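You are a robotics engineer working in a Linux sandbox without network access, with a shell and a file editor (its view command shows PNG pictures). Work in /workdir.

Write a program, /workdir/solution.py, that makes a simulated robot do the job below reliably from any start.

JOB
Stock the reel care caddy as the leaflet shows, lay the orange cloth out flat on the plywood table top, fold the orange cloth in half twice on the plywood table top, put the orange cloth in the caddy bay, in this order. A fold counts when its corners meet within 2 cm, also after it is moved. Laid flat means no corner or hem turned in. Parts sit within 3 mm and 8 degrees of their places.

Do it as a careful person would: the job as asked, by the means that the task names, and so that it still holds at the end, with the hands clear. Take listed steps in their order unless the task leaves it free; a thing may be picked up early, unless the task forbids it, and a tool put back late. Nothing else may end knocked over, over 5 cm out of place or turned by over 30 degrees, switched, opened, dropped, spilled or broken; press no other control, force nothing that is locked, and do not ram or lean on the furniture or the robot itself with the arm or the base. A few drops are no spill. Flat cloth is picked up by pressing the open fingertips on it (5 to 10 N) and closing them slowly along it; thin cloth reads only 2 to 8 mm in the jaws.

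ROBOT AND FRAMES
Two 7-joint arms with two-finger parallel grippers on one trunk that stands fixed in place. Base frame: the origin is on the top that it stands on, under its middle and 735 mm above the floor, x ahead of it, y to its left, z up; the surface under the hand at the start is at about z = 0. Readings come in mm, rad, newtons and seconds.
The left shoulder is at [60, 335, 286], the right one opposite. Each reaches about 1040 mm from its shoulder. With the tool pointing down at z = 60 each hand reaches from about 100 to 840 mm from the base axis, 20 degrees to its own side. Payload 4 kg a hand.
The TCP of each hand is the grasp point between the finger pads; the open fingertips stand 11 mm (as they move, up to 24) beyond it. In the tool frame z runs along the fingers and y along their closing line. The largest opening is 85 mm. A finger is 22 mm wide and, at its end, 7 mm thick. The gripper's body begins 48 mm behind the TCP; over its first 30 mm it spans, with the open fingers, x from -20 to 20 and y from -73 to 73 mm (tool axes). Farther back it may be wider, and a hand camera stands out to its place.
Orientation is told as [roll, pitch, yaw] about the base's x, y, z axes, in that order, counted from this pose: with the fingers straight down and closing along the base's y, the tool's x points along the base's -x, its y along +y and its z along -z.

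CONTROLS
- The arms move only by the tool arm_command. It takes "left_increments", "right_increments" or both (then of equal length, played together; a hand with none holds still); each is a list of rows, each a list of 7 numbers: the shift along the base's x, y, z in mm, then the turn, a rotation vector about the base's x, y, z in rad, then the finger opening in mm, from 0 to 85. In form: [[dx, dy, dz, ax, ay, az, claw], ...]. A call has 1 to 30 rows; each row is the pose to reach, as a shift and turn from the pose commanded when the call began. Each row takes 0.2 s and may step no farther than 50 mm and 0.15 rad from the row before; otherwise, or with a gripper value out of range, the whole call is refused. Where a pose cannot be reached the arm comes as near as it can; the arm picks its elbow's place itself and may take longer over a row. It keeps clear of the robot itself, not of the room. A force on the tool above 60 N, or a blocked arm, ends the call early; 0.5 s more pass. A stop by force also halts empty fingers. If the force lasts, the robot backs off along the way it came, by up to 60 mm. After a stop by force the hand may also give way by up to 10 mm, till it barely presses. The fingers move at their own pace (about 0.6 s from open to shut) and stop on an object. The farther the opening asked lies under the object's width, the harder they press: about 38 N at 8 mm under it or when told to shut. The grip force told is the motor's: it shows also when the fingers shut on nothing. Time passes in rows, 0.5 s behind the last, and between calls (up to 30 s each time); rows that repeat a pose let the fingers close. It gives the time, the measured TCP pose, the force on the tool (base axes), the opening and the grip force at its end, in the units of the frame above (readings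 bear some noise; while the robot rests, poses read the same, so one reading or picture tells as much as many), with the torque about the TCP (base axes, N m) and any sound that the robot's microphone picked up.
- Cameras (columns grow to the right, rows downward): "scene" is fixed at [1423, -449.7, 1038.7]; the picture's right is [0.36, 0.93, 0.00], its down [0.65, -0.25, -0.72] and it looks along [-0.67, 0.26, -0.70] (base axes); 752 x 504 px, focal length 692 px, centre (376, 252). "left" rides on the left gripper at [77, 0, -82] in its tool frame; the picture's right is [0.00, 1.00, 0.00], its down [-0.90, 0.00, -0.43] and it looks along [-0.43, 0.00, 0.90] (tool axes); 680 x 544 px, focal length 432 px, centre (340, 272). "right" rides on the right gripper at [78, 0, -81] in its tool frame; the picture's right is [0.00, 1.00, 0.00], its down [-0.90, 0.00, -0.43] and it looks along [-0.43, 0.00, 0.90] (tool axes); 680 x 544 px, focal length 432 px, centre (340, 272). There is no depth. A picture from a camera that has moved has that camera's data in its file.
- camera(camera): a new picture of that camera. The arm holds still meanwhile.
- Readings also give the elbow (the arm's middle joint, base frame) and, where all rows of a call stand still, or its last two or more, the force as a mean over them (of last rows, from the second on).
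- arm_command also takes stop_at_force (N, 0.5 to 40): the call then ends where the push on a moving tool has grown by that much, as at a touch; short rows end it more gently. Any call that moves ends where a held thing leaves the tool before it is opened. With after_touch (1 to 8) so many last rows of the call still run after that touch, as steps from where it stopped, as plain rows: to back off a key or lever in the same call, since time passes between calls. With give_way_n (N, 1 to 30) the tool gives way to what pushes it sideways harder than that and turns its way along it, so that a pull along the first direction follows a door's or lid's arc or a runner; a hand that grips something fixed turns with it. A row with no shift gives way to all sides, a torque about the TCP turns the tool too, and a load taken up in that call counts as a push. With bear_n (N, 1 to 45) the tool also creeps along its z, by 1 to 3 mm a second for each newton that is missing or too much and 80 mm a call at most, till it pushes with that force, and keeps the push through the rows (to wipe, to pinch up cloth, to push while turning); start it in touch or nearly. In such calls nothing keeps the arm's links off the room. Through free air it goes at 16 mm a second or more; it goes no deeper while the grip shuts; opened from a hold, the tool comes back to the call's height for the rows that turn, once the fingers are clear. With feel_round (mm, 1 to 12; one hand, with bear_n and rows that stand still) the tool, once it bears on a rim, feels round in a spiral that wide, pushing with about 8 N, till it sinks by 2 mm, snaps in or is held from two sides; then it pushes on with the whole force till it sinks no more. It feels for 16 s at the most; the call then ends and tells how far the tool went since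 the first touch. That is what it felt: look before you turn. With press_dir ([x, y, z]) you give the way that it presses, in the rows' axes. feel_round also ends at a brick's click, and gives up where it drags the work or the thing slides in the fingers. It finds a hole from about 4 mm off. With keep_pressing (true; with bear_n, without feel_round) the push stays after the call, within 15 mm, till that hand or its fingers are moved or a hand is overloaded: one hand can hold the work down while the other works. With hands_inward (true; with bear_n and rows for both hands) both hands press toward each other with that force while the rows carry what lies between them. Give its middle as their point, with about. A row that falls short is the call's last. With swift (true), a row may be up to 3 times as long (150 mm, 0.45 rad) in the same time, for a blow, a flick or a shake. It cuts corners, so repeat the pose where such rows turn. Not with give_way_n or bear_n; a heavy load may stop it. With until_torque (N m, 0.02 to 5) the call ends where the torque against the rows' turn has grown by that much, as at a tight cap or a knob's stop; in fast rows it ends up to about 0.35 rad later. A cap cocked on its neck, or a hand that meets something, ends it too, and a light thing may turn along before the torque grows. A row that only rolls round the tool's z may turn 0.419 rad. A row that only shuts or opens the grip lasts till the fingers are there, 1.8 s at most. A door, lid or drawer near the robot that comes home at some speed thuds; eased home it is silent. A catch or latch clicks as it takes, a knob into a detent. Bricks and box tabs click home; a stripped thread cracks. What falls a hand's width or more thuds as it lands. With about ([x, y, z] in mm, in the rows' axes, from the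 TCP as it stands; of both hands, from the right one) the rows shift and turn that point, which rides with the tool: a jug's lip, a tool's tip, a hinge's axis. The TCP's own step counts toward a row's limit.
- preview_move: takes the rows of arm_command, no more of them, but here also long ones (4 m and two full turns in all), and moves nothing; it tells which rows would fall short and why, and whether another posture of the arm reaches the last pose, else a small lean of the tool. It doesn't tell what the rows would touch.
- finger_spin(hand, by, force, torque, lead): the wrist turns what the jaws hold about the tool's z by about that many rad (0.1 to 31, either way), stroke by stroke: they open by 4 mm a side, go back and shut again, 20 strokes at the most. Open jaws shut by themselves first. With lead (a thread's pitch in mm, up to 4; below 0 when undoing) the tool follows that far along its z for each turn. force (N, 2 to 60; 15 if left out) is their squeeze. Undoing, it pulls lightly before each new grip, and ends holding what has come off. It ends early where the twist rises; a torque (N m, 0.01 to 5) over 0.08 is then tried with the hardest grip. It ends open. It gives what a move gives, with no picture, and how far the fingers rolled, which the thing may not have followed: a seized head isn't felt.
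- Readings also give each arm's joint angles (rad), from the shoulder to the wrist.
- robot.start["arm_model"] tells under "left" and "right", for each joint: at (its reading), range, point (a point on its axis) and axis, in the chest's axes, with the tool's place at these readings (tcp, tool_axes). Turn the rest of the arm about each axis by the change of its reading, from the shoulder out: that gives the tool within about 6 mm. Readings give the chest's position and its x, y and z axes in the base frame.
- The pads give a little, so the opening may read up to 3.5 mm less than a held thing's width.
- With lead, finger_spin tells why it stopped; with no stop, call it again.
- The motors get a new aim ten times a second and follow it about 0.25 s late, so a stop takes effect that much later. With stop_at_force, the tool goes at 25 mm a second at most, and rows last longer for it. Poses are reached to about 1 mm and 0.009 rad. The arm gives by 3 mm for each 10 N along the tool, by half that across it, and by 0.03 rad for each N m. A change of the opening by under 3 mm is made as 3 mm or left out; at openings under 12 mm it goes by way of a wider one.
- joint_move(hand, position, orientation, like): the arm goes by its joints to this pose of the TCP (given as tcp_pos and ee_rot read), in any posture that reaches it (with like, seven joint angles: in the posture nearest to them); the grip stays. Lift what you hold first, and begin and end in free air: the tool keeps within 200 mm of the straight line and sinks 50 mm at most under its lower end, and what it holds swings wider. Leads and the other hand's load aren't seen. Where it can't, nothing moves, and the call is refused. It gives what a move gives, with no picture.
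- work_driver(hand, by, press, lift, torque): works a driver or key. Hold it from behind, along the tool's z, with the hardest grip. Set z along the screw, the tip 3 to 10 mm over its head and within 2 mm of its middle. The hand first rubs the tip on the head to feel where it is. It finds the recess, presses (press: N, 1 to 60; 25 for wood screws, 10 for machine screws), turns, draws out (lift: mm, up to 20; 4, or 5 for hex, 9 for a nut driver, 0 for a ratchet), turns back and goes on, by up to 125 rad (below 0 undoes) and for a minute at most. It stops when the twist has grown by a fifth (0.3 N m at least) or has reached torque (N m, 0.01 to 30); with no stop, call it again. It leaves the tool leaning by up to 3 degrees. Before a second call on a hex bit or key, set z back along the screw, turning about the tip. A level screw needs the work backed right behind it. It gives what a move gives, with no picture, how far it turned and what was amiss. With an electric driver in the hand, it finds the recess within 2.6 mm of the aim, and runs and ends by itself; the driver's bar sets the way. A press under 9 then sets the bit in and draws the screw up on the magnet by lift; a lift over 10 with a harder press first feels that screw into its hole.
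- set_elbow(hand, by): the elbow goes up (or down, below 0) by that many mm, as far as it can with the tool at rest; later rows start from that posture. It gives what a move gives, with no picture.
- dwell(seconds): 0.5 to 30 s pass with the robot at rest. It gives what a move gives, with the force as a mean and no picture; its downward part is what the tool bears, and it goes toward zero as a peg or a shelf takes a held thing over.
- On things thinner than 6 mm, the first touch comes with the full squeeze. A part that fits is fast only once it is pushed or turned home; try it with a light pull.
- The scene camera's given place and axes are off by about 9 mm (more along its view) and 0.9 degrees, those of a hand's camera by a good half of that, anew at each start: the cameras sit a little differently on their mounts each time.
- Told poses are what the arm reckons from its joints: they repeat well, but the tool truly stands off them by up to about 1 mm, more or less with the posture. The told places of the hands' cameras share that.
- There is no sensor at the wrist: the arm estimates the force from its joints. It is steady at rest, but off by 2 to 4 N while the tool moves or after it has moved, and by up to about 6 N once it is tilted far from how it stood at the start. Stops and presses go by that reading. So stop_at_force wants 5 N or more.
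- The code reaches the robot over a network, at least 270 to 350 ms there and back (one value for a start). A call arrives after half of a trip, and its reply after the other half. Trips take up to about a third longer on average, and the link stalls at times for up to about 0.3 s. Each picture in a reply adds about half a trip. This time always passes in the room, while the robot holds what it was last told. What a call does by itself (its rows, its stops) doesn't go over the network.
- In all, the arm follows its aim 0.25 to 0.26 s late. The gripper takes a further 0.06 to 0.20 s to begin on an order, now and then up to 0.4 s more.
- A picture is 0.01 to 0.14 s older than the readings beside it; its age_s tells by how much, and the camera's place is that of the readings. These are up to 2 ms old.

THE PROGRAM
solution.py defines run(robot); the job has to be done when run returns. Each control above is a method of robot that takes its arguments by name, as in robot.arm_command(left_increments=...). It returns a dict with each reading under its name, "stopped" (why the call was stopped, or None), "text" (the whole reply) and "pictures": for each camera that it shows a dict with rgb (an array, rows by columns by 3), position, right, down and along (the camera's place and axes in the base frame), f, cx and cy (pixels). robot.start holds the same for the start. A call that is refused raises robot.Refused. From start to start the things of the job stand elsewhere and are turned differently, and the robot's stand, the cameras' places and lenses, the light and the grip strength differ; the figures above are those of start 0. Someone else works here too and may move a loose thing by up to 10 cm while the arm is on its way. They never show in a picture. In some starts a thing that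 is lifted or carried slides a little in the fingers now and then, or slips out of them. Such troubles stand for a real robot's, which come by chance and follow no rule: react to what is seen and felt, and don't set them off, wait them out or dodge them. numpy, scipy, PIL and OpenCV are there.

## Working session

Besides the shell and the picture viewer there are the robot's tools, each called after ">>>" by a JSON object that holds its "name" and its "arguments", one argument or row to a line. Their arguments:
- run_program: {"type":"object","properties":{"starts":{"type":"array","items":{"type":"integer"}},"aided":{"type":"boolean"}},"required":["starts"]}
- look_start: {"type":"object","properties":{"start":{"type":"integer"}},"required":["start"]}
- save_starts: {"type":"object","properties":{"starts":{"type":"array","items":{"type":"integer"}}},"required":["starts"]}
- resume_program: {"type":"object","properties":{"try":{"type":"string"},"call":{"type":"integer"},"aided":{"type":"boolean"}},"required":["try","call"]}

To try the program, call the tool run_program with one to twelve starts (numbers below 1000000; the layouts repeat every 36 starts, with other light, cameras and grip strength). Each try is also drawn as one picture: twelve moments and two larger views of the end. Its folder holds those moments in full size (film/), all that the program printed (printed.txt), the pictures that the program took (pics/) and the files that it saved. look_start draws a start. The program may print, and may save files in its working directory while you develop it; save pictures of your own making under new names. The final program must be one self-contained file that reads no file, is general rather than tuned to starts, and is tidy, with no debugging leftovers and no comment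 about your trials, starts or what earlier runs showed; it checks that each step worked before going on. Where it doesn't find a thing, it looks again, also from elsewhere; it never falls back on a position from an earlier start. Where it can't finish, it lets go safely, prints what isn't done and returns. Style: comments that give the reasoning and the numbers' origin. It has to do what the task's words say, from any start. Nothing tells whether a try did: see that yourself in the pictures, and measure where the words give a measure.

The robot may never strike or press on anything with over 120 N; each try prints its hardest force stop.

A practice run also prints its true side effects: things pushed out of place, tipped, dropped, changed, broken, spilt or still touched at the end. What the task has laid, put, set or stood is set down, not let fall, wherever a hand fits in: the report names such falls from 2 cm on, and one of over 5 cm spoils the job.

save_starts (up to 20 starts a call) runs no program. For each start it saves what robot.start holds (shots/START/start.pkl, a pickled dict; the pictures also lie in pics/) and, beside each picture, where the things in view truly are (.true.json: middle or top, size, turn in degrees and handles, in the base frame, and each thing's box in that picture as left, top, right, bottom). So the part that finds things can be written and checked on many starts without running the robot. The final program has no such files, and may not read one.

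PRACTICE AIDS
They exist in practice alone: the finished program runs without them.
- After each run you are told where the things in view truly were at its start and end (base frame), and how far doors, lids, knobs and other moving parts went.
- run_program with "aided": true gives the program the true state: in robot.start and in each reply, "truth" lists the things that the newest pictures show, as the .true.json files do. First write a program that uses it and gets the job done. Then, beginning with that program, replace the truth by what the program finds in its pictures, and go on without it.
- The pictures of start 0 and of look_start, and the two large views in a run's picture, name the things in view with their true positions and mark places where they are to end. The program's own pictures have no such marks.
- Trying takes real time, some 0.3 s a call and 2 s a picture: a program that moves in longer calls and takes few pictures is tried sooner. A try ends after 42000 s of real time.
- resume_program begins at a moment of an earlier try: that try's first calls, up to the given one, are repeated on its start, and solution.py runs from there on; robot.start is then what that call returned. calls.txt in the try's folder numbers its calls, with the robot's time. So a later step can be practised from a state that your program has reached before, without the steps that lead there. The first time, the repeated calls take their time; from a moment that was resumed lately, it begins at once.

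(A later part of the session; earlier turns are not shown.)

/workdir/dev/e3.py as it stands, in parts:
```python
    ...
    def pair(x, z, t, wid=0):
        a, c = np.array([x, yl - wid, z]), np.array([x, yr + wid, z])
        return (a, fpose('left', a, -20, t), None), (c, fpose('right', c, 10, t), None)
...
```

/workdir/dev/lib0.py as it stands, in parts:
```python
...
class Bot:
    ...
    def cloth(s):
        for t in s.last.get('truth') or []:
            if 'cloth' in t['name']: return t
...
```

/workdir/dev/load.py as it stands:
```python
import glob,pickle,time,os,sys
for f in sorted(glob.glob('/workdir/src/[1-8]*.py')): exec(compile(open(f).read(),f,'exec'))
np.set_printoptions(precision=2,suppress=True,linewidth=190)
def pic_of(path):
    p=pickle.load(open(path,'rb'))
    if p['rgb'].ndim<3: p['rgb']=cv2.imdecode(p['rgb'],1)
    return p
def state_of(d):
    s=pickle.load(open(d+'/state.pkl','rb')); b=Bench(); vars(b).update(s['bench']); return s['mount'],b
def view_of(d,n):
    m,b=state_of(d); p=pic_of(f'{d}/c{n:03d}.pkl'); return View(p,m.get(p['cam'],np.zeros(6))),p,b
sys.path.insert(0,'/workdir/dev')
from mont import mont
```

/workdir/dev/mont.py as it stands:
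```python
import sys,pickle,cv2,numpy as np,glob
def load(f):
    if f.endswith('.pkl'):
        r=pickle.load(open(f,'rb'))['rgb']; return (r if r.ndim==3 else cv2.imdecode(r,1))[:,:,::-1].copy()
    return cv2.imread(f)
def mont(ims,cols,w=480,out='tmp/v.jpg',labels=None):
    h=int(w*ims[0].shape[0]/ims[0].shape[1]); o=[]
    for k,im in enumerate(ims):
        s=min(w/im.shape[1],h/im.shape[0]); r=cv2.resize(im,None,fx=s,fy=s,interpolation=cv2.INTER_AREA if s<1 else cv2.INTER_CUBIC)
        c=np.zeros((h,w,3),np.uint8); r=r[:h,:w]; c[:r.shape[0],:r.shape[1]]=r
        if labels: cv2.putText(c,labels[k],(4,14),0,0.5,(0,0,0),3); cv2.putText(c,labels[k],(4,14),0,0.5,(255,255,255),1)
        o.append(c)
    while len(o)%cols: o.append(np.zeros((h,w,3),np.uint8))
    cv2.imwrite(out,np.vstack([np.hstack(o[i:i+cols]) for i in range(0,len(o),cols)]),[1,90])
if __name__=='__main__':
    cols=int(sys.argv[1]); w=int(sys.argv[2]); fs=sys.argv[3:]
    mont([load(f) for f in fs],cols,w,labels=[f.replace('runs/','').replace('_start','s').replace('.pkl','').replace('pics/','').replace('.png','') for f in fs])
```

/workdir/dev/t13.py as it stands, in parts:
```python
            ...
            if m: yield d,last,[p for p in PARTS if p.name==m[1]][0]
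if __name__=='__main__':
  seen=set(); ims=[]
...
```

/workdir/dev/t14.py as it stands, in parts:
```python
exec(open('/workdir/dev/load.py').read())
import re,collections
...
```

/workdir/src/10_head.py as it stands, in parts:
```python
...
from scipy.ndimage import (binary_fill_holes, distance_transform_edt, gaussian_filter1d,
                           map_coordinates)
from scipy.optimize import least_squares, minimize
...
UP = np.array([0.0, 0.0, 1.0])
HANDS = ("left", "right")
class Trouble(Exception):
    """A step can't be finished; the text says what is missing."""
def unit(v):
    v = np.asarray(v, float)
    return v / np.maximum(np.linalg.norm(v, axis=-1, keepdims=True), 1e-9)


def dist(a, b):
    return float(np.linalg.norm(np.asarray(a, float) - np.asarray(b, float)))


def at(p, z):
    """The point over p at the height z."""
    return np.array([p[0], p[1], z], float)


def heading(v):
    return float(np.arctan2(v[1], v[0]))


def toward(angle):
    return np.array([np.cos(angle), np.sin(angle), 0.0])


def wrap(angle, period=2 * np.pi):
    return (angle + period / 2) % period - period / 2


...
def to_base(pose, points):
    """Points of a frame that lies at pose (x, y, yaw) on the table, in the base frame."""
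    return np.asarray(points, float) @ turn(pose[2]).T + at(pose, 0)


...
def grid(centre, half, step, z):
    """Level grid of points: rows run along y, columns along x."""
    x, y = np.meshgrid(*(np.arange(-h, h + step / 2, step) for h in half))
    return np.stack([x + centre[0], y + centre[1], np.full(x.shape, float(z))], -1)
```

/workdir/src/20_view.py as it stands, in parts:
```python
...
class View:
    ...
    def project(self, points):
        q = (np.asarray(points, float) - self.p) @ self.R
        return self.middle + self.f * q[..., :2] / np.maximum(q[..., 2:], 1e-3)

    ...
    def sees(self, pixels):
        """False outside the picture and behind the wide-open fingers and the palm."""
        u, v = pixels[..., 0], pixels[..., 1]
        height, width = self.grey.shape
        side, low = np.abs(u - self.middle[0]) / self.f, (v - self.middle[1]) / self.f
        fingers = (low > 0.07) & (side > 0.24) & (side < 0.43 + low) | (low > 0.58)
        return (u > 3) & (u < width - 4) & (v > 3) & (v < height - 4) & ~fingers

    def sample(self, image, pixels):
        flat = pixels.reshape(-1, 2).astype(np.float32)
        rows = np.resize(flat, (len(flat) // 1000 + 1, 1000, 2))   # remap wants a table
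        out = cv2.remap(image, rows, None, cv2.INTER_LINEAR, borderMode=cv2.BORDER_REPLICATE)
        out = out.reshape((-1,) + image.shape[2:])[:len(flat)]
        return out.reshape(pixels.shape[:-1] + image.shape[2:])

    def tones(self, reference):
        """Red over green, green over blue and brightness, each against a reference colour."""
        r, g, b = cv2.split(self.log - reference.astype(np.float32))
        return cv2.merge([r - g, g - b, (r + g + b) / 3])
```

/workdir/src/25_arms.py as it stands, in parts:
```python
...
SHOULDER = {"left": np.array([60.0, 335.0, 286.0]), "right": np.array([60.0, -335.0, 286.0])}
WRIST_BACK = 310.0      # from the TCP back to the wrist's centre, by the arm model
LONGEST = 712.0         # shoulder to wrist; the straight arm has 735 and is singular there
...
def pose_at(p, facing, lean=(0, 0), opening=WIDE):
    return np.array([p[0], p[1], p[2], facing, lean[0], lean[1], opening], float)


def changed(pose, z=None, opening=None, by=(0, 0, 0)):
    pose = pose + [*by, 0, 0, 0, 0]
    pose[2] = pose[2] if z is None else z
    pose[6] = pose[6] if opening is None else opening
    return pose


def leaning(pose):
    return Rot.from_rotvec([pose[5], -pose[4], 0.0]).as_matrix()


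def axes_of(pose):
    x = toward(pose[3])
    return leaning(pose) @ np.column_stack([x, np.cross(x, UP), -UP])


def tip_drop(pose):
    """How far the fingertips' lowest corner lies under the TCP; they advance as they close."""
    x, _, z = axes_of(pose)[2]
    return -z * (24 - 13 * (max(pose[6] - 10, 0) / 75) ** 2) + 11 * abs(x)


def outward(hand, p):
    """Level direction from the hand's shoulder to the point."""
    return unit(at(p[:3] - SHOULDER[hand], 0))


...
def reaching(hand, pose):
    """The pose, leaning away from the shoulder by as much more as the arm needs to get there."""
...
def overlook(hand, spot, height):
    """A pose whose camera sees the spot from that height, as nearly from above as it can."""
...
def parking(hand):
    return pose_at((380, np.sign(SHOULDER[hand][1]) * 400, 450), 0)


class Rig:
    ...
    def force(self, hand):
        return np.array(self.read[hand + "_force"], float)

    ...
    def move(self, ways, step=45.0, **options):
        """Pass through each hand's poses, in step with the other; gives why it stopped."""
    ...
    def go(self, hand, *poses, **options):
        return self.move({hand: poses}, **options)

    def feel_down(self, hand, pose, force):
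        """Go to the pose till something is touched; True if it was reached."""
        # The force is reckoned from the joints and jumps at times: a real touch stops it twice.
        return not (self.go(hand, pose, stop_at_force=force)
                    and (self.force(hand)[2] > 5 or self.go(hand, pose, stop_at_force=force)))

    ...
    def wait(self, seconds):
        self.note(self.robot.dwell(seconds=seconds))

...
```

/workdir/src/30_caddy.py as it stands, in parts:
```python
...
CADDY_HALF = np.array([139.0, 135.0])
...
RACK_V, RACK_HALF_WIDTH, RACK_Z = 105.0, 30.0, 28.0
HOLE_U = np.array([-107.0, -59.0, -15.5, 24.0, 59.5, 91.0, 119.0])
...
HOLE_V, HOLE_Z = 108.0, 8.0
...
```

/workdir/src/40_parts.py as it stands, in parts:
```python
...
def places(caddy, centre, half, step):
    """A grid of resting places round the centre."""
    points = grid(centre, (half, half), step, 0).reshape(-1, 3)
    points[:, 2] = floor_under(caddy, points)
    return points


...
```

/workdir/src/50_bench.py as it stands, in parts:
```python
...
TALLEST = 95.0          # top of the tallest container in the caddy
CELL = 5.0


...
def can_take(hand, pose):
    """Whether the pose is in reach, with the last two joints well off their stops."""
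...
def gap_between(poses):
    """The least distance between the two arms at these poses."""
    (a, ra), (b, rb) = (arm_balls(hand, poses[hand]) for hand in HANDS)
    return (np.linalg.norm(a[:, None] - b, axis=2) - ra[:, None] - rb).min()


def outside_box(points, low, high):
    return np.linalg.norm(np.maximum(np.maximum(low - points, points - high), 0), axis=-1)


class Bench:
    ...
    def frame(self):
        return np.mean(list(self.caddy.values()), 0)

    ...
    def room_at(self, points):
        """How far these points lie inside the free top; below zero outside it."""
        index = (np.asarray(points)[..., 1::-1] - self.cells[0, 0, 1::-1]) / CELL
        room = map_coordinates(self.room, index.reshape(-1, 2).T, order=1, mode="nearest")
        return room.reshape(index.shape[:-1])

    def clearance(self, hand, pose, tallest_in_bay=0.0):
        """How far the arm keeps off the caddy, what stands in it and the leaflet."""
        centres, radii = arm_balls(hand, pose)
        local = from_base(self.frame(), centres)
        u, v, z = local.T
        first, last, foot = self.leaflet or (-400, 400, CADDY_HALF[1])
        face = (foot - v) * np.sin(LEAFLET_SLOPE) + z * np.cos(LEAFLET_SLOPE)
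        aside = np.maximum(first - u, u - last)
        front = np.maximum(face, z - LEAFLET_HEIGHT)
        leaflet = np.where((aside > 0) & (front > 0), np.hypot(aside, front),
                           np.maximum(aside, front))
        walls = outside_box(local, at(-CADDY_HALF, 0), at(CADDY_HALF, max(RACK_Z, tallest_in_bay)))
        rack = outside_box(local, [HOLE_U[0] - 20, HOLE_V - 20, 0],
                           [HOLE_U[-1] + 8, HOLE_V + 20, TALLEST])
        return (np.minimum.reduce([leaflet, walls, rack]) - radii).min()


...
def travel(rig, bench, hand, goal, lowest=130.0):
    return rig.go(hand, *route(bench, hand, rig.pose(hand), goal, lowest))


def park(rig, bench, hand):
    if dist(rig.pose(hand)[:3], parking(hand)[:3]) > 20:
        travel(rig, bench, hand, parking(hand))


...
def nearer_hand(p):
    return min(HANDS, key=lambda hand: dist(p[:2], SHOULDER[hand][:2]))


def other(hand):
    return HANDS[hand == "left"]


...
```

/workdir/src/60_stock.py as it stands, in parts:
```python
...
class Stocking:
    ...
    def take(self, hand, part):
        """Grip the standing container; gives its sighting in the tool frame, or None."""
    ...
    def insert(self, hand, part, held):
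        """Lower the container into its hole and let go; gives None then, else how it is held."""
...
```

View /workdir/tmp/v.jpg

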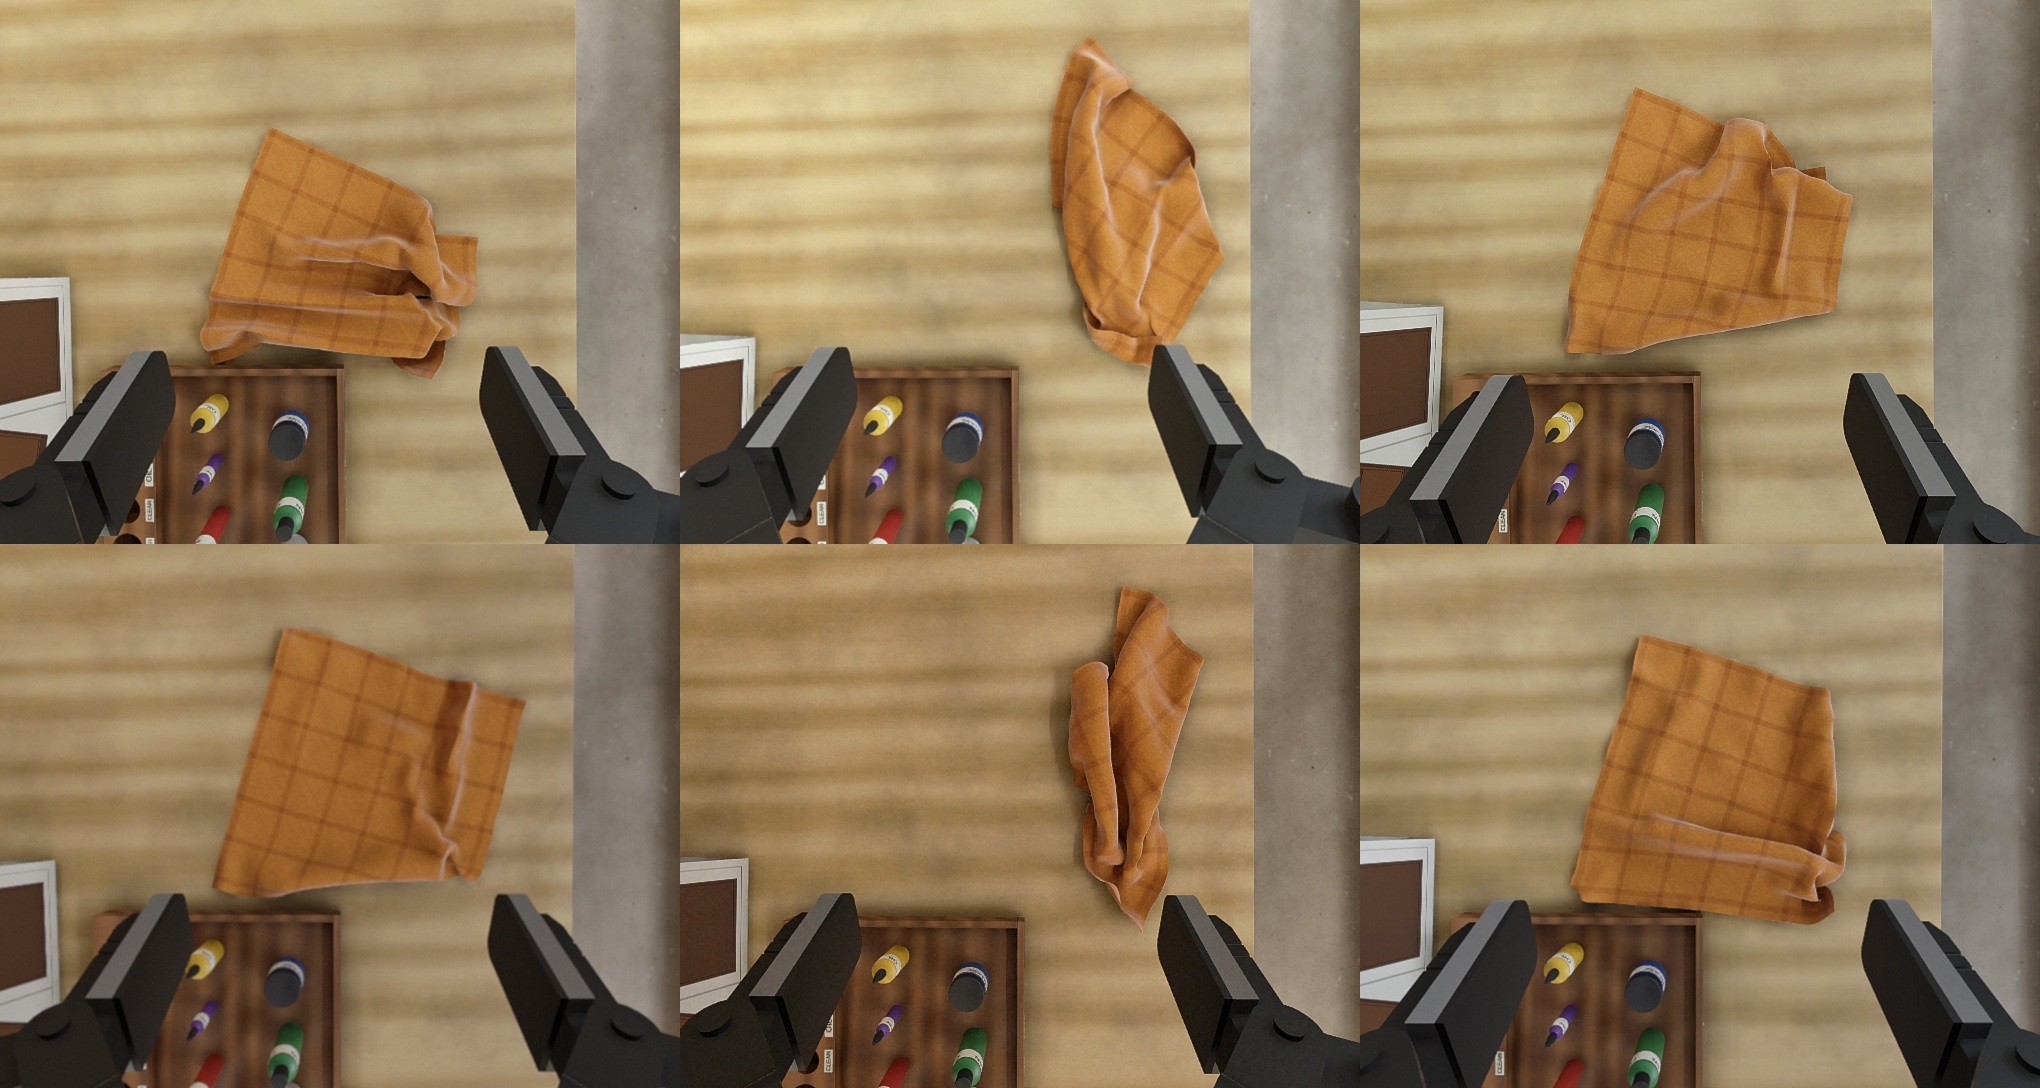

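```bash
cd /workdir; python3 - <<'E'
import pickle,glob,cv2,numpy as np
ims=[]
for d,(x,y) in [('runs/006_start2',(170,90)),('runs/006_start13',(180,60)),('runs/006_start30',(190,70))]:
    p=pickle.load(open(d+'/a3.pkl','rb')); im=p['rgb']
    if im.ndim<3: im=cv2.imdecode(im,1)
    c=im[y:y+320,x:x+330]; L=np.log(c.astype(np.float32)+6)
    rg=np.clip((cv2.GaussianBlur(L[...,0]-L[...,1],(0,0),.7)-0.0)*330,0,255).astype(np.uint8)
    ims.append(np.vstack([cv2.resize(c[...,::-1],None,fx=2,fy=2,interpolation=cv2.INTER_CUBIC),cv2.resize(cv2.applyColorMap(rg,cv2.COLORMAP_TURBO),None,fx=2,fy=2)]))
cv2.imwrite('tmp/v.jpg',np.hstack(ims))
E
```

```text
(no output)
```

View /workdir/tmp/v.jpg

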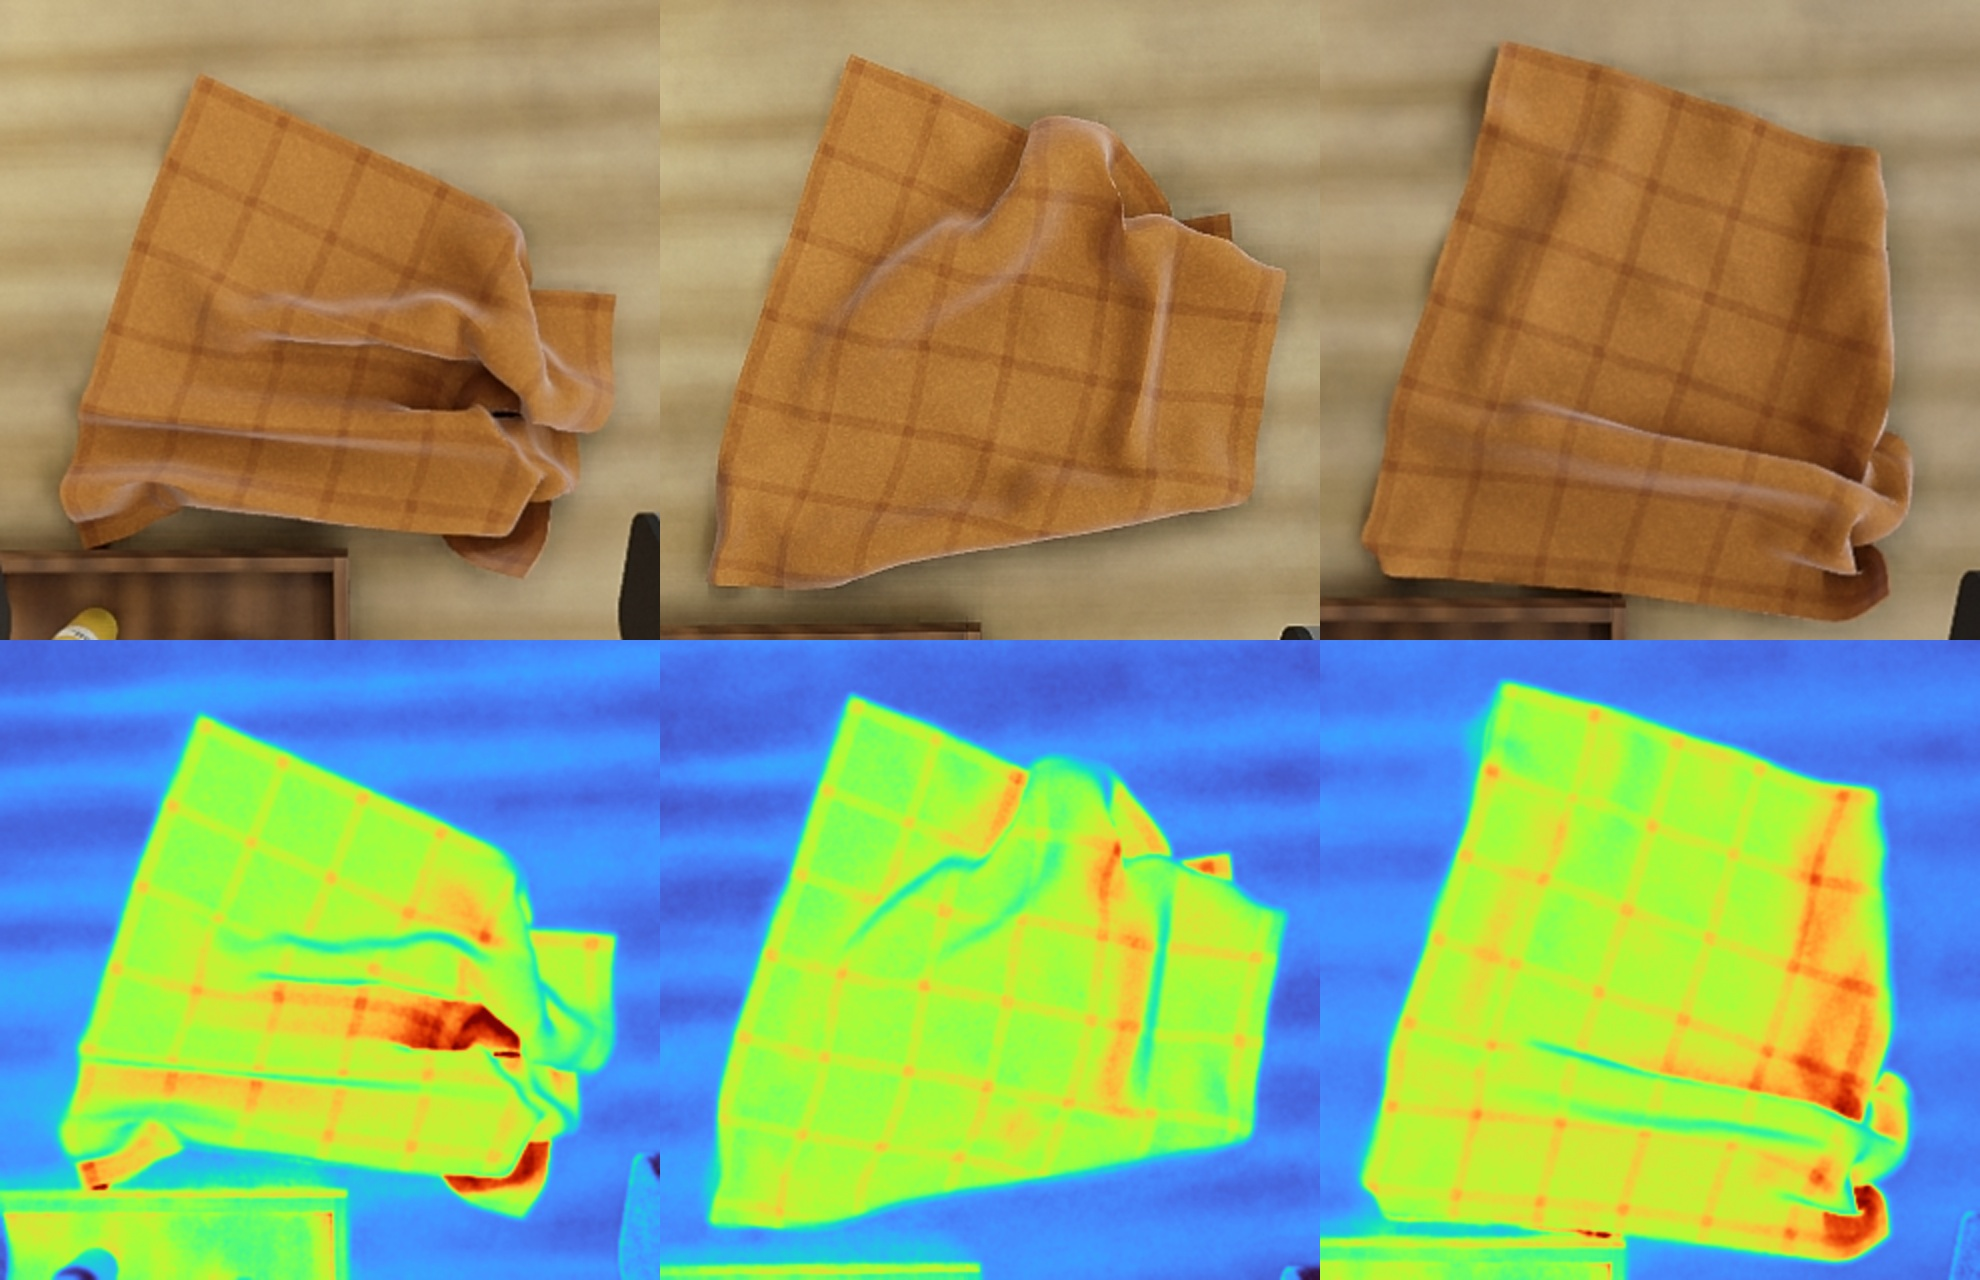

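```bash
cd /workdir; cat > src/70_outline.py <<'E'
# -------------------------------------------------------------------- seeing the cloth

SIDE = 310.0            # the cloth is a square of five checks of 62 mm

# A point of the outline: the way into the cloth there, and how much it is like a true corner.
Corner = namedtuple("Corner", "point inward score")


def fit_line(points):
    """Middle, direction (from the first point to the last) and scatter of the points."""
    middle = points.mean(0)
    _, spread, axes = np.linalg.svd(points - middle, full_matrices=False)
    return (middle, axes[0] * np.sign(axes[0] @ (points[-1] - points[0])),
            spread[1] / np.sqrt(len(points)))


def crossing(a, b):
    """Where two level lines, each (point, direction, ...), meet."""
    return a[0] + a[1] * np.cross(b[0] - a[0], b[1])[2] / (np.cross(a[1], b[1])[2] + 1e-9)


class Outline:
    """The cloth as it lies, seen from above at one cell a millimetre."""

    def __init__(self, cells, mask, whole):
        self.origin, self.whole, self.area = cells[0, 0], whole, float(mask.sum())
        self.centre = cells[mask].mean(0)
        self.depth = distance_transform_edt(mask) - distance_transform_edt(~mask)
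        border = cv2.findContours(mask.astype(np.uint8), cv2.RETR_EXTERNAL,
                                  cv2.CHAIN_APPROX_NONE)[0][0][::-1, 0]
        border = gaussian_filter1d(cells[border[:, 1], border[:, 0]], 1.5, axis=0, mode="wrap")
        length = np.cumsum(np.linalg.norm(border - np.roll(border, 1, 0), axis=1))
        steps = np.arange(length[0], length[-1], 1.0)
        # Counterclockwise, a point each millimetre.
        self.border = np.column_stack([np.interp(steps, length, c) for c in border.T])

    def inside(self, points):
        """How far the points lie inside the outline."""
        index = (points - self.origin)[..., 1::-1]
        return map_coordinates(self.depth, index.reshape(-1, 2).T, order=1,
                               mode="nearest").reshape(index.shape[:-1])

    def corners(self):
        """The outline's tips. A true corner is sharp and square, between straight hems."""
        border, found = self.border, []
        before, after = (unit(s * (np.roll(border, -s * 22, 0) - border)) for s in (-1, 1))
        bend = np.arctan2(np.cross(before, after)[:, 2], (before * after).sum(1))
        for i in np.flatnonzero((bend > 0.45) & (bend == maximum_filter1d(bend, 45, mode="wrap"))):
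            a, b = (fit_line(border.take(i + s * np.arange(5, 38), 0, mode="wrap")) for s in (-1, 1))
            misfit = [np.arcsin(a[1] @ b[1]) / 0.3, max(a[2], b[2]) / 1.5,
                      dist(crossing(a, b), border[i]) / 8]
            found.append(Corner(border[i], unit(a[1] + b[1]), 1 / (1 + np.square(misfit).sum())))
        return found

    def quad(self):
        """The four-cornered figure that fits the outline, counterclockwise."""
        box = cv2.boxPoints(cv2.minAreaRect(self.border[:, :2].astype(np.float32)))
        quad = np.array([at(p, self.origin[2]) for p in box])
        for _ in range(2):
            lines = []
            for a, b in zip(quad, np.roll(quad, -1, 0)):
                marks = np.linspace(a, b, 50)[4:-4]
                nearest = np.linalg.norm(marks[:, None] - self.border, axis=2).argmin(1)
                lines.append(fit_line(self.border[nearest]))
            quad = np.array([crossing(lines[k - 1], lines[k]) for k in range(4)])
        return quad

    def lies_as(self, long, short):
        """How far the outline is from a rectangle of that size: sides, diagonals, corners."""
        quad = self.quad()
        sides = np.linalg.norm(quad - np.roll(quad, -1, 0), axis=1)
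        wanted = np.roll([long, short] * 2, int(sides[::2].sum() < sides[1::2].sum()))
        return (sides - wanted, dist(quad[0], quad[2]) - dist(quad[1], quad[3]),
                -self.inside(quad))


def box_corners(low, high):
    return np.array(list(itertools.product(*zip(low, high))), float)


def see_cloth(view, bench, hand, centre):
    """The largest patch on the table that is much redder than the plywood, or None."""
    cells = grid(centre, (400, 400), 1.0, 2.0)
    pixels = view.project(cells)
    # The caddy's wood and the red tube are as red as the cloth: leave them out.
    covered = np.zeros(view.grey.shape, np.float32)
    for box in (WALLS, RACK):
        hull = view.project(to_base(bench.caddy[hand], box_corners(box[0] - 2, box[1] + 2)))
        cv2.fillConvexPoly(covered, cv2.convexHull(hull.clip(-9999, 9999).astype(np.int32)), 1.0)
    room, seen = bench.room_at(cells), view.sees(pixels)
    usable = seen & (view.sample(covered, pixels) < 0.5) & (room > -30)
    if (usable & (room > 10)).sum() < 20000:
        return None
    red = view.sample(view.tones(bench.white[hand])[..., 0].copy(), pixels)
    # The cloth lies 0.33 over the plywood in this tone; its border is half way up.
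    mask = (red > np.percentile(red[usable & (room > 10)], 25) + 0.18) & usable
    mask = cv2.morphologyEx(mask.astype(np.uint8), cv2.MORPH_OPEN, np.ones((3, 3), np.uint8))
    labels = cv2.connectedComponents(mask, connectivity=4)[1]
    mask = binary_fill_holes(labels == np.bincount(labels[(mask > 0) & (room > 0)],
                                                   minlength=2).argmax())
    if not 0.08 < mask.sum() / SIDE ** 2 < 1.5:
        return None
    rim = cv2.dilate(mask.astype(np.uint8), np.ones((5, 5), np.uint8)) > 0
    whole = seen[rim].all() and not (rim[[0, -1]].any() or rim[:, [0, -1]].any())
    return Outline(cells, mask, whole)


E
cat > src/75_plan.py <<'E'
# ------------------------------------------------------------- planning with the cloth

PINCH = 36.0            # opening that gathers enough cloth to hold, and no more
CARRY = 32.0            # TCP height at which the shut fingertips skim the table

# Where the held line comes to rest: its middle, its heading, and the way the cloth trails.
Lane = namedtuple("Lane", "middle heading trail")


def fingertip(pose):
    """The spot that the shut fingers pinch: of leaning ones it is toward their lower edge."""
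    x, _, z = axes_of(pose).T
    return pose[:3] + 24 * z - 8 * np.clip(x[2] / 0.15, -1, 1) * x


def tips_at(point, facing, lean, opening=0.0):
    pose = pose_at(point, facing, lean, opening)
    return changed(pose, by=point - fingertip(pose))


def pinch_poses(bench, hand, point, closing):
    """(cost, pose) of pinches there. Both fingertips must touch, so it leans only across them."""
    for facing in (closing - np.pi / 2, closing + np.pi / 2):
        twist = wrap(facing - heading(outward(hand, point)))
        for lean in np.radians([0, 8, -8, 16, -16, 24, -24, 32, -32, 40, -40]) * (abs(twist) < 2.2):
            pose = tips_at(point, facing, toward(facing) * lean, PINCH)
            pose[2] = point[2] + tip_drop(pose)
            if can_take(hand, pose) and bench.clearance(hand, pose) > 4:
                yield 3 * lean ** 2 + 0.03 * twist ** 2, pose


def pinch_pairs(bench, first, second):
    """(cost, poses by hand), cheapest first, for two lists of (cost, point, closing)."""
    pairs = []
    for hands in (HANDS, HANDS[::-1]):
        options = [sorted(((cost + extra, pose) for cost, point, closing in spots
                           if dist(point[:2], SHOULDER[hand][:2]) < 940
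                           for extra, pose in pinch_poses(bench, hand, point, closing)),
                          key=lambda option: option[0])[:14]
                   for hand, spots in zip(hands, (first, second))]
        pairs += [(a[0] + b[0], dict(zip(hands, (a[1], b[1]))))
                  for a, b in itertools.product(*options)]
    for cost, poses in sorted(pairs, key=lambda pair: pair[0]):
        if gap_between(poses) > 10:
            yield cost, poses


def corner_spots(outline, corner):
    """(cost, point, closing) of pinches near the tip that have both fingertips on the cloth."""
    points = grid(corner.point, (60, 60), 3, corner.point[2]).reshape(-1, 3)
    spots = []
    for closing in heading(corner.inward) + np.radians(np.arange(0, 180, 22.5)):
        pads = np.array([toward(closing) * s * (PINCH / 2 + 5) + toward(closing + np.pi / 2) * t
                         for s in (-1, 0, 1) for t in (-9, 9)])
        good = points[(outline.inside(points[:, None] + pads) > 1.5).all(1)]
        if len(good):
            away = np.linalg.norm(good - corner.point, axis=1)
            spots.append((away.min() / 30, good[away.argmin()], closing))
    return spots


class Hold:
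    """The hands on the cloth as one rigid frame: it turns as a whole, so nothing is twisted."""

    def __init__(self, poses):
        self.hands = list(poses)
        tips = np.array([fingertip(pose) for pose in poses.values()])
        self.middle, self.span = at(tips.mean(0), 0), dist(tips[0, :2], tips[-1, :2])
        self.heading = heading(tips[-1] - tips[0]) if self.span else poses[self.hands[0]][3]
        self.facings = [pose[3] - self.heading for pose in poses.values()]
        # Hands that are close together keep leaning apart; any other lean is only for reach.
        self.leans = [pose[4:6] @ toward(self.heading)[:2] * (0 < self.span < 220)
                      for pose in poses.values()]

    def poses(self, middle, angle, lean=np.zeros(3), opening=0.0):
        """The hands' poses with the pinches' middle there and their line at that heading."""
        poses = {}
        for hand, side, facing, apart in zip(self.hands, (-0.5, 0.5), self.facings, self.leans):
            point = middle + toward(angle) * side * self.span
            for extra in np.arange(0, 1.3, 0.04):
                pose = tips_at(point, angle + facing,
                               lean + toward(angle) * apart + outward(hand, point) * extra, opening)
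                if dist(pose[:3] - WRIST_BACK * axes_of(pose)[:, 2], SHOULDER[hand]) <= LONGEST:
                    break
            poses[hand] = pose
        return poses


def workable(bench, poses, margin=8):
    return (all(can_take(hand, pose) and bench.clearance(hand, pose) > margin
                for hand, pose in poses.items()) and (len(poses) < 2 or gap_between(poses) > 6))


def laying(lane, length):
    """Where the pinches' middle passes: down at 45 degrees, so the hem trails from its first
    touch, and then a short drag that pulls the cloth straight."""
    return [lane.middle + lane.trail * back + UP * up
            for back, up in ((length + 40, length + 25), (length / 2 + 35, length / 2 + 20),
                             (40, 22), (15, 10), (0, 6))]


def lanes(bench, hold, sides, length, width):
    """Lanes where cloth of that size, trailing to one of these sides, comes to lie on the free
    top; those first that leave it within easy reach of both arms."""
    middles = bench.cells[::3, ::3].reshape(-1, 3)
    middles = middles[bench.room_at(middles) > 25]
    border = np.array([(a, b) for a in np.linspace(-0.5, 0.5, 7) for b in np.linspace(0, 1, 7)])
    found = []
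    for turned, (side, extra) in itertools.product(np.radians(np.arange(-90, 91, 10)), sides):
        along = toward(hold.heading + turned)
        trail = np.cross(UP, along) * side
        room = bench.room_at(middles[:, None] + border[:, :1] * width * along
                             + (border[:, 1:] * (length + 35) - 20) * trail).min(1)
        cost = extra + 0.25 * abs(turned) + np.maximum(30 - room, 0) / 30
        for hand, end in zip(hold.hands, (-0.5, 0.5)):
            for back, easy in ((0, 700), (length + 40, 800)):
                point = middles + along * end * hold.span + trail * back
                cost = cost + (np.maximum(np.linalg.norm((point - SHOULDER[hand])[:, :2], axis=1)
                                          - easy, 0) / 150) ** 2
        for hand in HANDS:
            cost = cost + np.linalg.norm((middles + trail * length / 2 - SHOULDER[hand])[:, :2],
                                         axis=1) ** 4 / 700 ** 4
        found += [(cost[k], Lane(middles[k], hold.heading + turned, trail))
                  for k in np.argsort(cost + 100 * (room < 10))[:25] if room[k] >= 10]
    for cost, lane in sorted(found, key=lambda entry: entry[0])[:250]:
        way = laying(lane, length)
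        midway = hold.poses((way[0] + at(hold.middle, way[0][2])) / 2,
                            (lane.heading + hold.heading) / 2)
        if (all(workable(bench, hold.poses(p, lane.heading)) for p in (way[-1], way[0], way[1]))
                and workable(bench, midway)):
            yield cost, lane


def fold_pinches(bench, quad):
    """Pinch pairs at both ends of a line that halves the longer sides, closing across it."""
    pairs = []
    for k in (0, 1):
        a, b, c, d = np.roll(quad, k, 0)
        if dist(a, b) > 0.75 * dist(b, c):
            ends = (a + b) / 2, (c + d) / 2
            inward = unit(ends[1] - ends[0])
            pairs += itertools.islice(pinch_pairs(
                bench, *([(0, end + inward * s * INSET, heading(inward) + np.pi / 2)]
                         for end, s in zip(ends, (1, -1)))), 3)
    return sorted(pairs, key=lambda pair: pair[0])


def laid_quad(lane, length, width, ahead=0.0):
    """The corners of cloth that was laid in the lane and reaches so far ahead of the pinches."""
    return np.array([lane.middle + toward(lane.heading) * a * width / 2 + lane.trail * (b - ahead)
                     for a, b in ((-1, 0), (1, 0), (1, length), (-1, length))])


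INSET = 18.0


E
cat > src/80_cloth.py <<'E'
# ------------------------------------------------------------------ handling the cloth

VARIANT = dict(release="plain", fold_release="plain")


class Folding:
    """Spreads the cloth, folds it twice and lays it in the bay."""

    def __init__(self, rig, bench):
        self.rig, self.bench, self.spot = rig, bench, None
        self.chance = np.random.default_rng(0)

    def look(self):
        """Look down on the cloth till a picture shows all of it; search the table if need be."""
        rig, bench = self.rig, self.bench
        spots = [to_base(bench.frame(), (u, v, 0)) for u, v in
                 ((380, 0), (380, -250), (380, 250), (0, -250), (-380, 0))]
        spots, outline = [self.spot] * (self.spot is not None) + spots, None
        for _ in range(9):
            if not spots:
                break
            spot = spots.pop(0)
            hand = nearer_hand(spot)
            pose = overlook(hand, spot, 520 if outline is None else 600)
            if pose is None:
                continue
            if dist(rig.pose(other(hand))[:3], parking(other(hand))[:3]) > 20:
                park(rig, bench, other(hand))
            travel(rig, bench, hand, pose)
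            view = rig.look(hand)
            outline = see_cloth(view, bench, hand, spot)
            if outline is not None:
                self.spot = outline.centre
                if outline.whole:
                    return outline
                spots.insert(0, outline.centre)
        raise Trouble("the cloth wasn't found")

    def holding(self, hand):
        return self.rig.opening[hand] == 0 and self.rig.width(hand) > 1.1

    def pinch(self, poses):
        """Press the open fingertips on the cloth with 7 N and close them slowly along it."""
        rig, bench = self.rig, self.bench
        # The hand that goes farther goes first, so it doesn't pass the other.
        for hand in sorted(poses, key=lambda h: -dist(poses[h][:2], SHOULDER[h][:2])):
            if other(hand) in poses and rig.pose(other(hand))[2] > 300:
                park(rig, bench, other(hand))
            travel(rig, bench, hand, reaching(hand, changed(poses[hand], by=70 * UP)))
        for hand, pose in poses.items():
            for opening in (pose[6], pose[6] + 12):
                pose = changed(pose, opening=opening)
                rig.go(hand, changed(pose, by=22 * UP))
                rig.feel_down(hand, changed(pose, by=3 * UP), 8)
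                here = rig.pose(hand)
                rig.go(hand, *[here] * 5,
                       *(changed(here, opening=opening * k) for k in (0.75, 0.5, 0.25, 0, 0)),
                       bear_n=7, press_dir=[0, 0, -1])
                rig.go(hand, changed(rig.pose(hand), by=8 * UP))
                if self.holding(hand):
                    break
                rig.go(hand, changed(rig.pose(hand), opening=opening))
        return [hand for hand in poses if self.holding(hand)]

    def carry(self, hold, places, step=20.0, **options):
        """Move the hold through these (middle, heading, ...) places."""
        stations = [hold.poses(*place) for place in places]
        for _ in range(3):   # a hand that loses the cloth stops the call
            if not self.rig.move({hand: [poses[hand] for poses in stations] for hand in hold.hands},
                                 step, **options) or options:
                break
            here = self.rig.pose(hold.hands[0])
            nearest = np.argmin([dist(poses[hold.hands[0]][:3], here[:3]) for poses in stations])
            stations = stations[min(nearest + 1, len(stations) - 1):]
        hold.middle, hold.heading = places[-1][:2]

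    def stretch(self, hold):
        """Move the hands apart till the cloth between them is taut."""
        rig, along, widest = self.rig, toward(hold.heading), 1.3 * SIDE
        for _ in range(8):
            hold.span = widest
            self.carry(hold, [(hold.middle, hold.heading)], stop_at_force=6)
            a, b = hold.hands
            hold.span = dist(*(fingertip(rig.pose(hand)) for hand in hold.hands))
            pull = (rig.force(a) - rig.force(b)) @ along / 2
            print("stretch", round(hold.span), round(pull, 1))
            if pull > 3 or hold.span > widest - 5 or not (self.holding(a) and self.holding(b)):
                break
        hold.span -= 4 + 2 * max(pull, 0)   # the arms give by about 1 mm a newton each
        self.carry(hold, [(hold.middle, hold.heading)])

    def lay(self, hold, lane, length, lean=np.zeros(3)):
        way = laying(lane, length)
        turns = np.linspace(0, 1, 6)[1:]
        self.carry(hold, [(hold.middle + (way[0] - hold.middle) * t,
                           hold.heading + (lane.heading - hold.heading) * t) for t in turns])
        self.rig.wait(1.0)   # till it hangs still
        self.carry(hold, [(p, lane.heading, lean * (k > 1)) for k, p in enumerate(way)], step=16)

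    def lift(self, poses, height):
        hold = Hold(poses)
        self.carry(hold, [(at(hold.middle, z), hold.heading) for z in (40, height / 2, height)])
        return hold

    def release(self, hands, opening, away=np.zeros(3)):
        rig = self.rig
        rig.move({hand: [changed(rig.pose(hand), opening=opening)] * 3 for hand in hands})
        rig.move({hand: [reaching(hand, changed(rig.pose(hand), by=by))
                         for by in (away + 15 * UP, away + 110 * UP)] for hand in hands}, 25)

    def spread_plans(self, outline):
        """Ways to hang the cloth from two tips, best first: neighbouring true corners are."""
        corners = outline.corners()
        spots = [corner_spots(outline, corner) for corner in corners]
        pairs = []
        for (a, first), (b, second) in itertools.combinations(zip(corners, spots), 2):
            apart = dist(a.point, b.point) / SIDE
            if first and second and apart > 0.45:
                merit = a.score + b.score + min(apart, 1) - 8 * max(apart - 1.03, 0)
                pairs.append((merit + self.chance.normal(0, 0.05), first, second))
        plans = []
        for merit, first, second in sorted(pairs, key=lambda pair: -pair[0]):
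            if plans and merit < max(plan[0] for plan in plans):
                break
            for cost, poses in itertools.islice(pinch_pairs(self.bench, first, second), 2):
                hold = Hold(poses)
                body = (outline.centre - hold.middle) @ toward(hold.heading + np.pi / 2)
                hold.span, hold.leans = SIDE - 50, [0, 0]
                # Laid to the side that it lay on, it doesn't turn over at the pinches.
                sides = [(np.sign(body), 0), (-np.sign(body), min(abs(body) / 30, 3))]
                for extra, lane in itertools.islice(lanes(self.bench, hold, sides, SIDE - 15, SIDE), 1):
                    plans.append((merit - 0.1 * (cost - 1.6 + max(extra - 3, 0)), poses, lane))
        return sorted(plans, key=lambda plan: -plan[0])

    def spread_once(self, outline):
        rig, bench, plans = self.rig, self.bench, self.spread_plans(outline)
        print("plans", [(round(p[0], 2), [fingertip(q).round() for q in p[1].values()], p[2]) for p in plans[:1]])
        if not plans:
            return self.drag(outline)
        _, poses, lane = plans[0]
        hands = self.pinch(poses)
        if len(hands) < 2:
            return self.release(poses, PINCH)
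        hold = self.lift(poses, 200)
        middle = (hold.middle + lane.middle + lane.trail * SIDE / 2) / 2
        self.carry(hold, [(at(middle, 350), (hold.heading + lane.heading) / 2)])
        if all(map(self.holding, hands)):
            self.stretch(hold)
        hold.leans = [0, 0]
        self.lay(hold, lane, SIDE - 15)
        if VARIANT["release"] == "wipe":
            ways = {}
            for hand in hands:
                here = rig.pose(hand)
                out = axes_of(here)[:, 1] * (axes_of(here)[:, 1] @ unit(
                    unit(at(here[:3] - lane.middle, 0)) - 0.5 * lane.trail))
                ways[hand] = [here] * 4 + [changed(here, opening=48 * k, by=at(out, 0) * 24 * k)
                                           for k in (0.3, 0.5, 0.75, 1, 1)]
            rig.move(ways, bear_n=5, press_dir=[0, 0, -1])
            self.release(hands, 48)
        else:
            self.release(hands, PINCH)
        self.spot = lane.middle + lane.trail * (SIDE / 2 - 15)

    def drag(self, outline):
        """With one hand, hang the cloth from a tip and lay it where both arms reach it."""
        options = [(cost + extra - 3 * corner.score, hand, pose)
                   for corner in outline.corners() for hand in HANDS
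                   for cost, point, closing in corner_spots(outline, corner)
                   for extra, pose in pinch_poses(self.bench, hand, point, closing)]
        for _, hand, pose in sorted(options, key=lambda option: option[0])[:8]:
            for _, lane in lanes(self.bench, Hold({hand: pose}), [(1, 0), (-1, 0)], 1.15 * SIDE, 160):
                print("drag", hand, pose, lane)
                park(self.rig, self.bench, other(hand))
                if self.pinch({hand: pose}):
                    self.lay(self.lift({hand: pose}, 1.15 * SIDE), lane, 1.15 * SIDE)
                    self.spot = lane.middle + lane.trail * SIDE / 2
                return self.release([hand], PINCH)
        raise Trouble("the cloth lies where no hand can pinch it")

    def fold(self, outline, then):
        """Lift the cloth by the line that halves it, so that it hangs double, and lay it down."""
        quad, plans = outline.quad(), []
        for cost, poses in fold_pinches(self.bench, quad):
            hold = Hold(poses)
            width = np.ptp(quad @ toward(hold.heading))
            for extra, lane in itertools.islice(
                    lanes(self.bench, hold, [(1, 0), (-1, 0)], SIDE / 2, width), 12):
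                plans.append((cost + extra + then(laid_quad(lane, SIDE / 2, width, 10)), poses, lane))
        if not plans:
            return False
        cost, poses, lane = min(plans, key=lambda plan: plan[0])
        print("fold", round(cost, 2), poses, lane)
        if len(self.pinch(poses)) == 2:
            lean = lane.trail * 0.55 * (VARIANT["fold_release"] == "lean")
            self.lay(self.lift(poses, SIDE / 2 + 25), lane, SIDE / 2, lean)
            self.spot = lane.middle + lane.trail * SIDE / 4
            if VARIANT["fold_release"] == "lean":
                self.release(poses, 14, -20 * lane.trail)
                return True
        self.release(poses, 24)
        return True


E
python3 - <<'E'
s=open('/workdir/src/10_head.py').read()
s=s.replace("map_coordinates)","map_coordinates, maximum_filter1d)")
open('/workdir/src/10_head.py','w').write(s)
s=open('/workdir/src/50_bench.py').read()
s=s.replace('''CELL = 5.0
''','''WALLS = np.array([at(-CADDY_HALF, 0), at(CADDY_HALF, RACK_Z)])
RACK = np.array([[HOLE_U[0] - 20, HOLE_V - 20, 0], [HOLE_U[-1] + 8, HOLE_V + 20, TALLEST]])
CELL = 5.0
''')
s=s.replace('''        walls = outside_box(local, at(-CADDY_HALF, 0), at(CADDY_HALF, max(RACK_Z, tallest_in_bay)))
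        rack = outside_box(local, [HOLE_U[0] - 20, HOLE_V - 20, 0],
                           [HOLE_U[-1] + 8, HOLE_V + 20, TALLEST])
        return (np.minimum.reduce([leaflet, walls, rack]) - radii).min()''','''        walls = outside_box(local, WALLS[0], at(WALLS[1], max(RACK_Z, tallest_in_bay)))
        return (np.minimum.reduce([leaflet, walls, outside_box(local, *RACK)]) - radii).min()''')
open('/workdir/src/50_bench.py','w').write(s)
s=open('/workdir/src/25_arms.py').read()
s=s.replace('''def leaning(pose):
    return Rot.from_rotvec([pose[5], -pose[4], 0.0]).as_matrix()


def axes_of(pose):
    x = toward(pose[3])
    return leaning(pose) @ np.column_stack([x, np.cross(x, UP), -UP])
''','''def leaning(pose):
    return cv2.Rodrigues(np.array([pose[5], -pose[4], 0.0]))[0]


def axes_of(pose):
    c, s = np.cos(pose[3]), np.sin(pose[3])
    return leaning(pose) @ np.array([[c, s, 0.0], [s, -c, 0.0], [0.0, 0.0, -1.0]])
''')
s=s.replace('''    x, _, z = axes_of(pose)[2]
    return -z * (24 - 13 * (max(pose[6] - 10, 0) / 75) ** 2) + 11 * abs(x)''','''    x, y, z = axes_of(pose)[2]
    return -z * (24 - 13 * (max(pose[6] - 10, 0) / 75) ** 2) + 11 * abs(x) + (pose[6] / 2 + 7) * abs(y)''')
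open('/workdir/src/25_arms.py','w').write(s)
E
cat > dev/t17.py <<'E'
exec(open('/workdir/dev/load.py').read())
def draw(ol,extra=(),name=None,half=260):
    im=np.full((2*half,2*half,3),255,np.uint8); px=lambda p:(int(half-(p[1]-ol.centre[1])),int(half-(p[0]-ol.centre[0])))
    for p in ol.border: cv2.circle(im,px(p),1,(0,100,200),-1)
    for c in ol.corners(): cv2.putText(im,'%.2f'%c.score,px(c.point),0,.5,(0,0,0))
    for p in extra: cv2.circle(im,px(p),5,(255,0,0),2)
    return im
if __name__=='__main__':
  ims=[]
  for s in (0,5,1,31):
    d=f'runs/009_start{s}'; m,b=state_of(d); best=None
    for f in sorted(glob.glob(d+'/c0[0-3]*.pkl')):
        v,p,_=view_of(d,int(f[-7:-4])); t=time.time(); ol=see_cloth(v,b,p['cam'],to_base(b.frame(),(400,0,0))); t=time.time()-t
        if ol is not None and ol.whole: best=ol; print(s,f[-7:-4],round(t,2),ol.area/SIDE**2,ol.centre)
    F=Folding(None,b); t=time.time(); plans=F.spread_plans(best); print(round(time.time()-t,1),[(round(p[0],2),p[1],p[2]) for p in plans[:1]])
    ims.append(draw(best,[fingertip(q) for q in plans[0][1].values()] if plans else [],half=200))
    if plans:
        q=laid_quad(plans[0][2],SIDE,SIDE,15); t=time.time(); fp=fold_pinches(b,q); print('fold',q[:,:2].round().tolist(),round(time.time()-t,2),fp[:1])
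  cv2.imwrite('tmp/v.jpg',np.hstack(ims))
E
python3 dev/t17.py
```

```text
0 016 0.09 0.28799167533818937 [910.23  93.55   2.  ]
0 030 0.11 0.26080124869927157 [909.53 101.5    2.  ]
2.5 [(np.float64(1.38), {'left': array([860.5 , 173.46,  26.97,  -0.25,   0.41,  -0.1 ,  36.  ]), 'right': array([822.87,  32.12,  26.26,  -0.19,   0.69,  -0.13,  36.  ])}, Lane(middle=array([620., -20.,   0.]), heading=np.float64(-1.6096558074512435), trail=array([ 1.  , -0.04,  0.  ])))]
fold [[611.0, 135.0], [599.0, -174.0], [909.0, -186.0], [921.0, 123.0]] 0.01 [(np.float64(2.9370669828753497), {'left': array([613.71, -19.76,  24.26,  -0.04,   0.7 ,  -0.03,  36.  ]), 'right': array([887.5 , -30.4 ,  24.26,  -0.04,   0.7 ,  -0.03,  36.  ])})]
5 016 0.09 0.3337565036420395 [838.18  22.37   2.  ]
5 030 0.09 0.3107596253902185 [838.4  27.    2. ]
0.4 [(np.float64(1.9), {'right': array([914.51, -41.31,  26.26,   0.56,   0.59,   0.37,  36.  ]), 'left': array([781.81, 113.15,  26.6 ,  -0.21,   0.27,  -0.06,  36.  ])}, Lane(middle=array([ 620., -305.,    0.]), heading=np.float64(2.6773705237895933), trail=array([ 0.45,  0.89, -0.  ])))]
fold [[752.0, -388.0], [475.0, -249.0], [613.0, 28.0], [891.0, -111.0]] 0.01 [(np.float64(0.24659490853304392), {'right': array([ 806.14, -241.64,   24.6 ,    5.82,    0.25,   -0.13,   36.  ]), 'left': array([ 560.18, -118.48,   22.44,    5.82,    0.  ,    0.  ,   36.  ])})]
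1 028 0.09 0.2612799167533819 [ 666.37 -398.97    2.  ]
0.7 [(np.float64(1.7), {'left': array([ 685.41, -295.68,   26.26,   -0.93,    0.42,   -0.56,   36.  ]), 'right': array([ 666.91, -498.3 ,   24.44,   -0.67,    0.  ,    0.  ,   36.  ])}, Lane(middle=array([ 620., -260.,    0.]), heading=np.float64(-0.8208220016038691), trail=array([-0.73, -0.68,  0.  ])))]
fold [[525.0, -136.0], [737.0, -363.0], [510.0, -574.0], [298.0, -348.0]] 0.01 [(np.float64(0.012153562397456078), {'left': array([ 424.18, -255.18,   22.44,   -0.82,    0.  ,    0.  ,   36.  ]), 'right': array([ 610.94, -455.67,   22.44,   -0.82,    0.  ,    0.  ,   36.  ])})]
31 028 0.09 0.247315296566077 [ 642.04 -460.99    2.  ]
0.9 []
```

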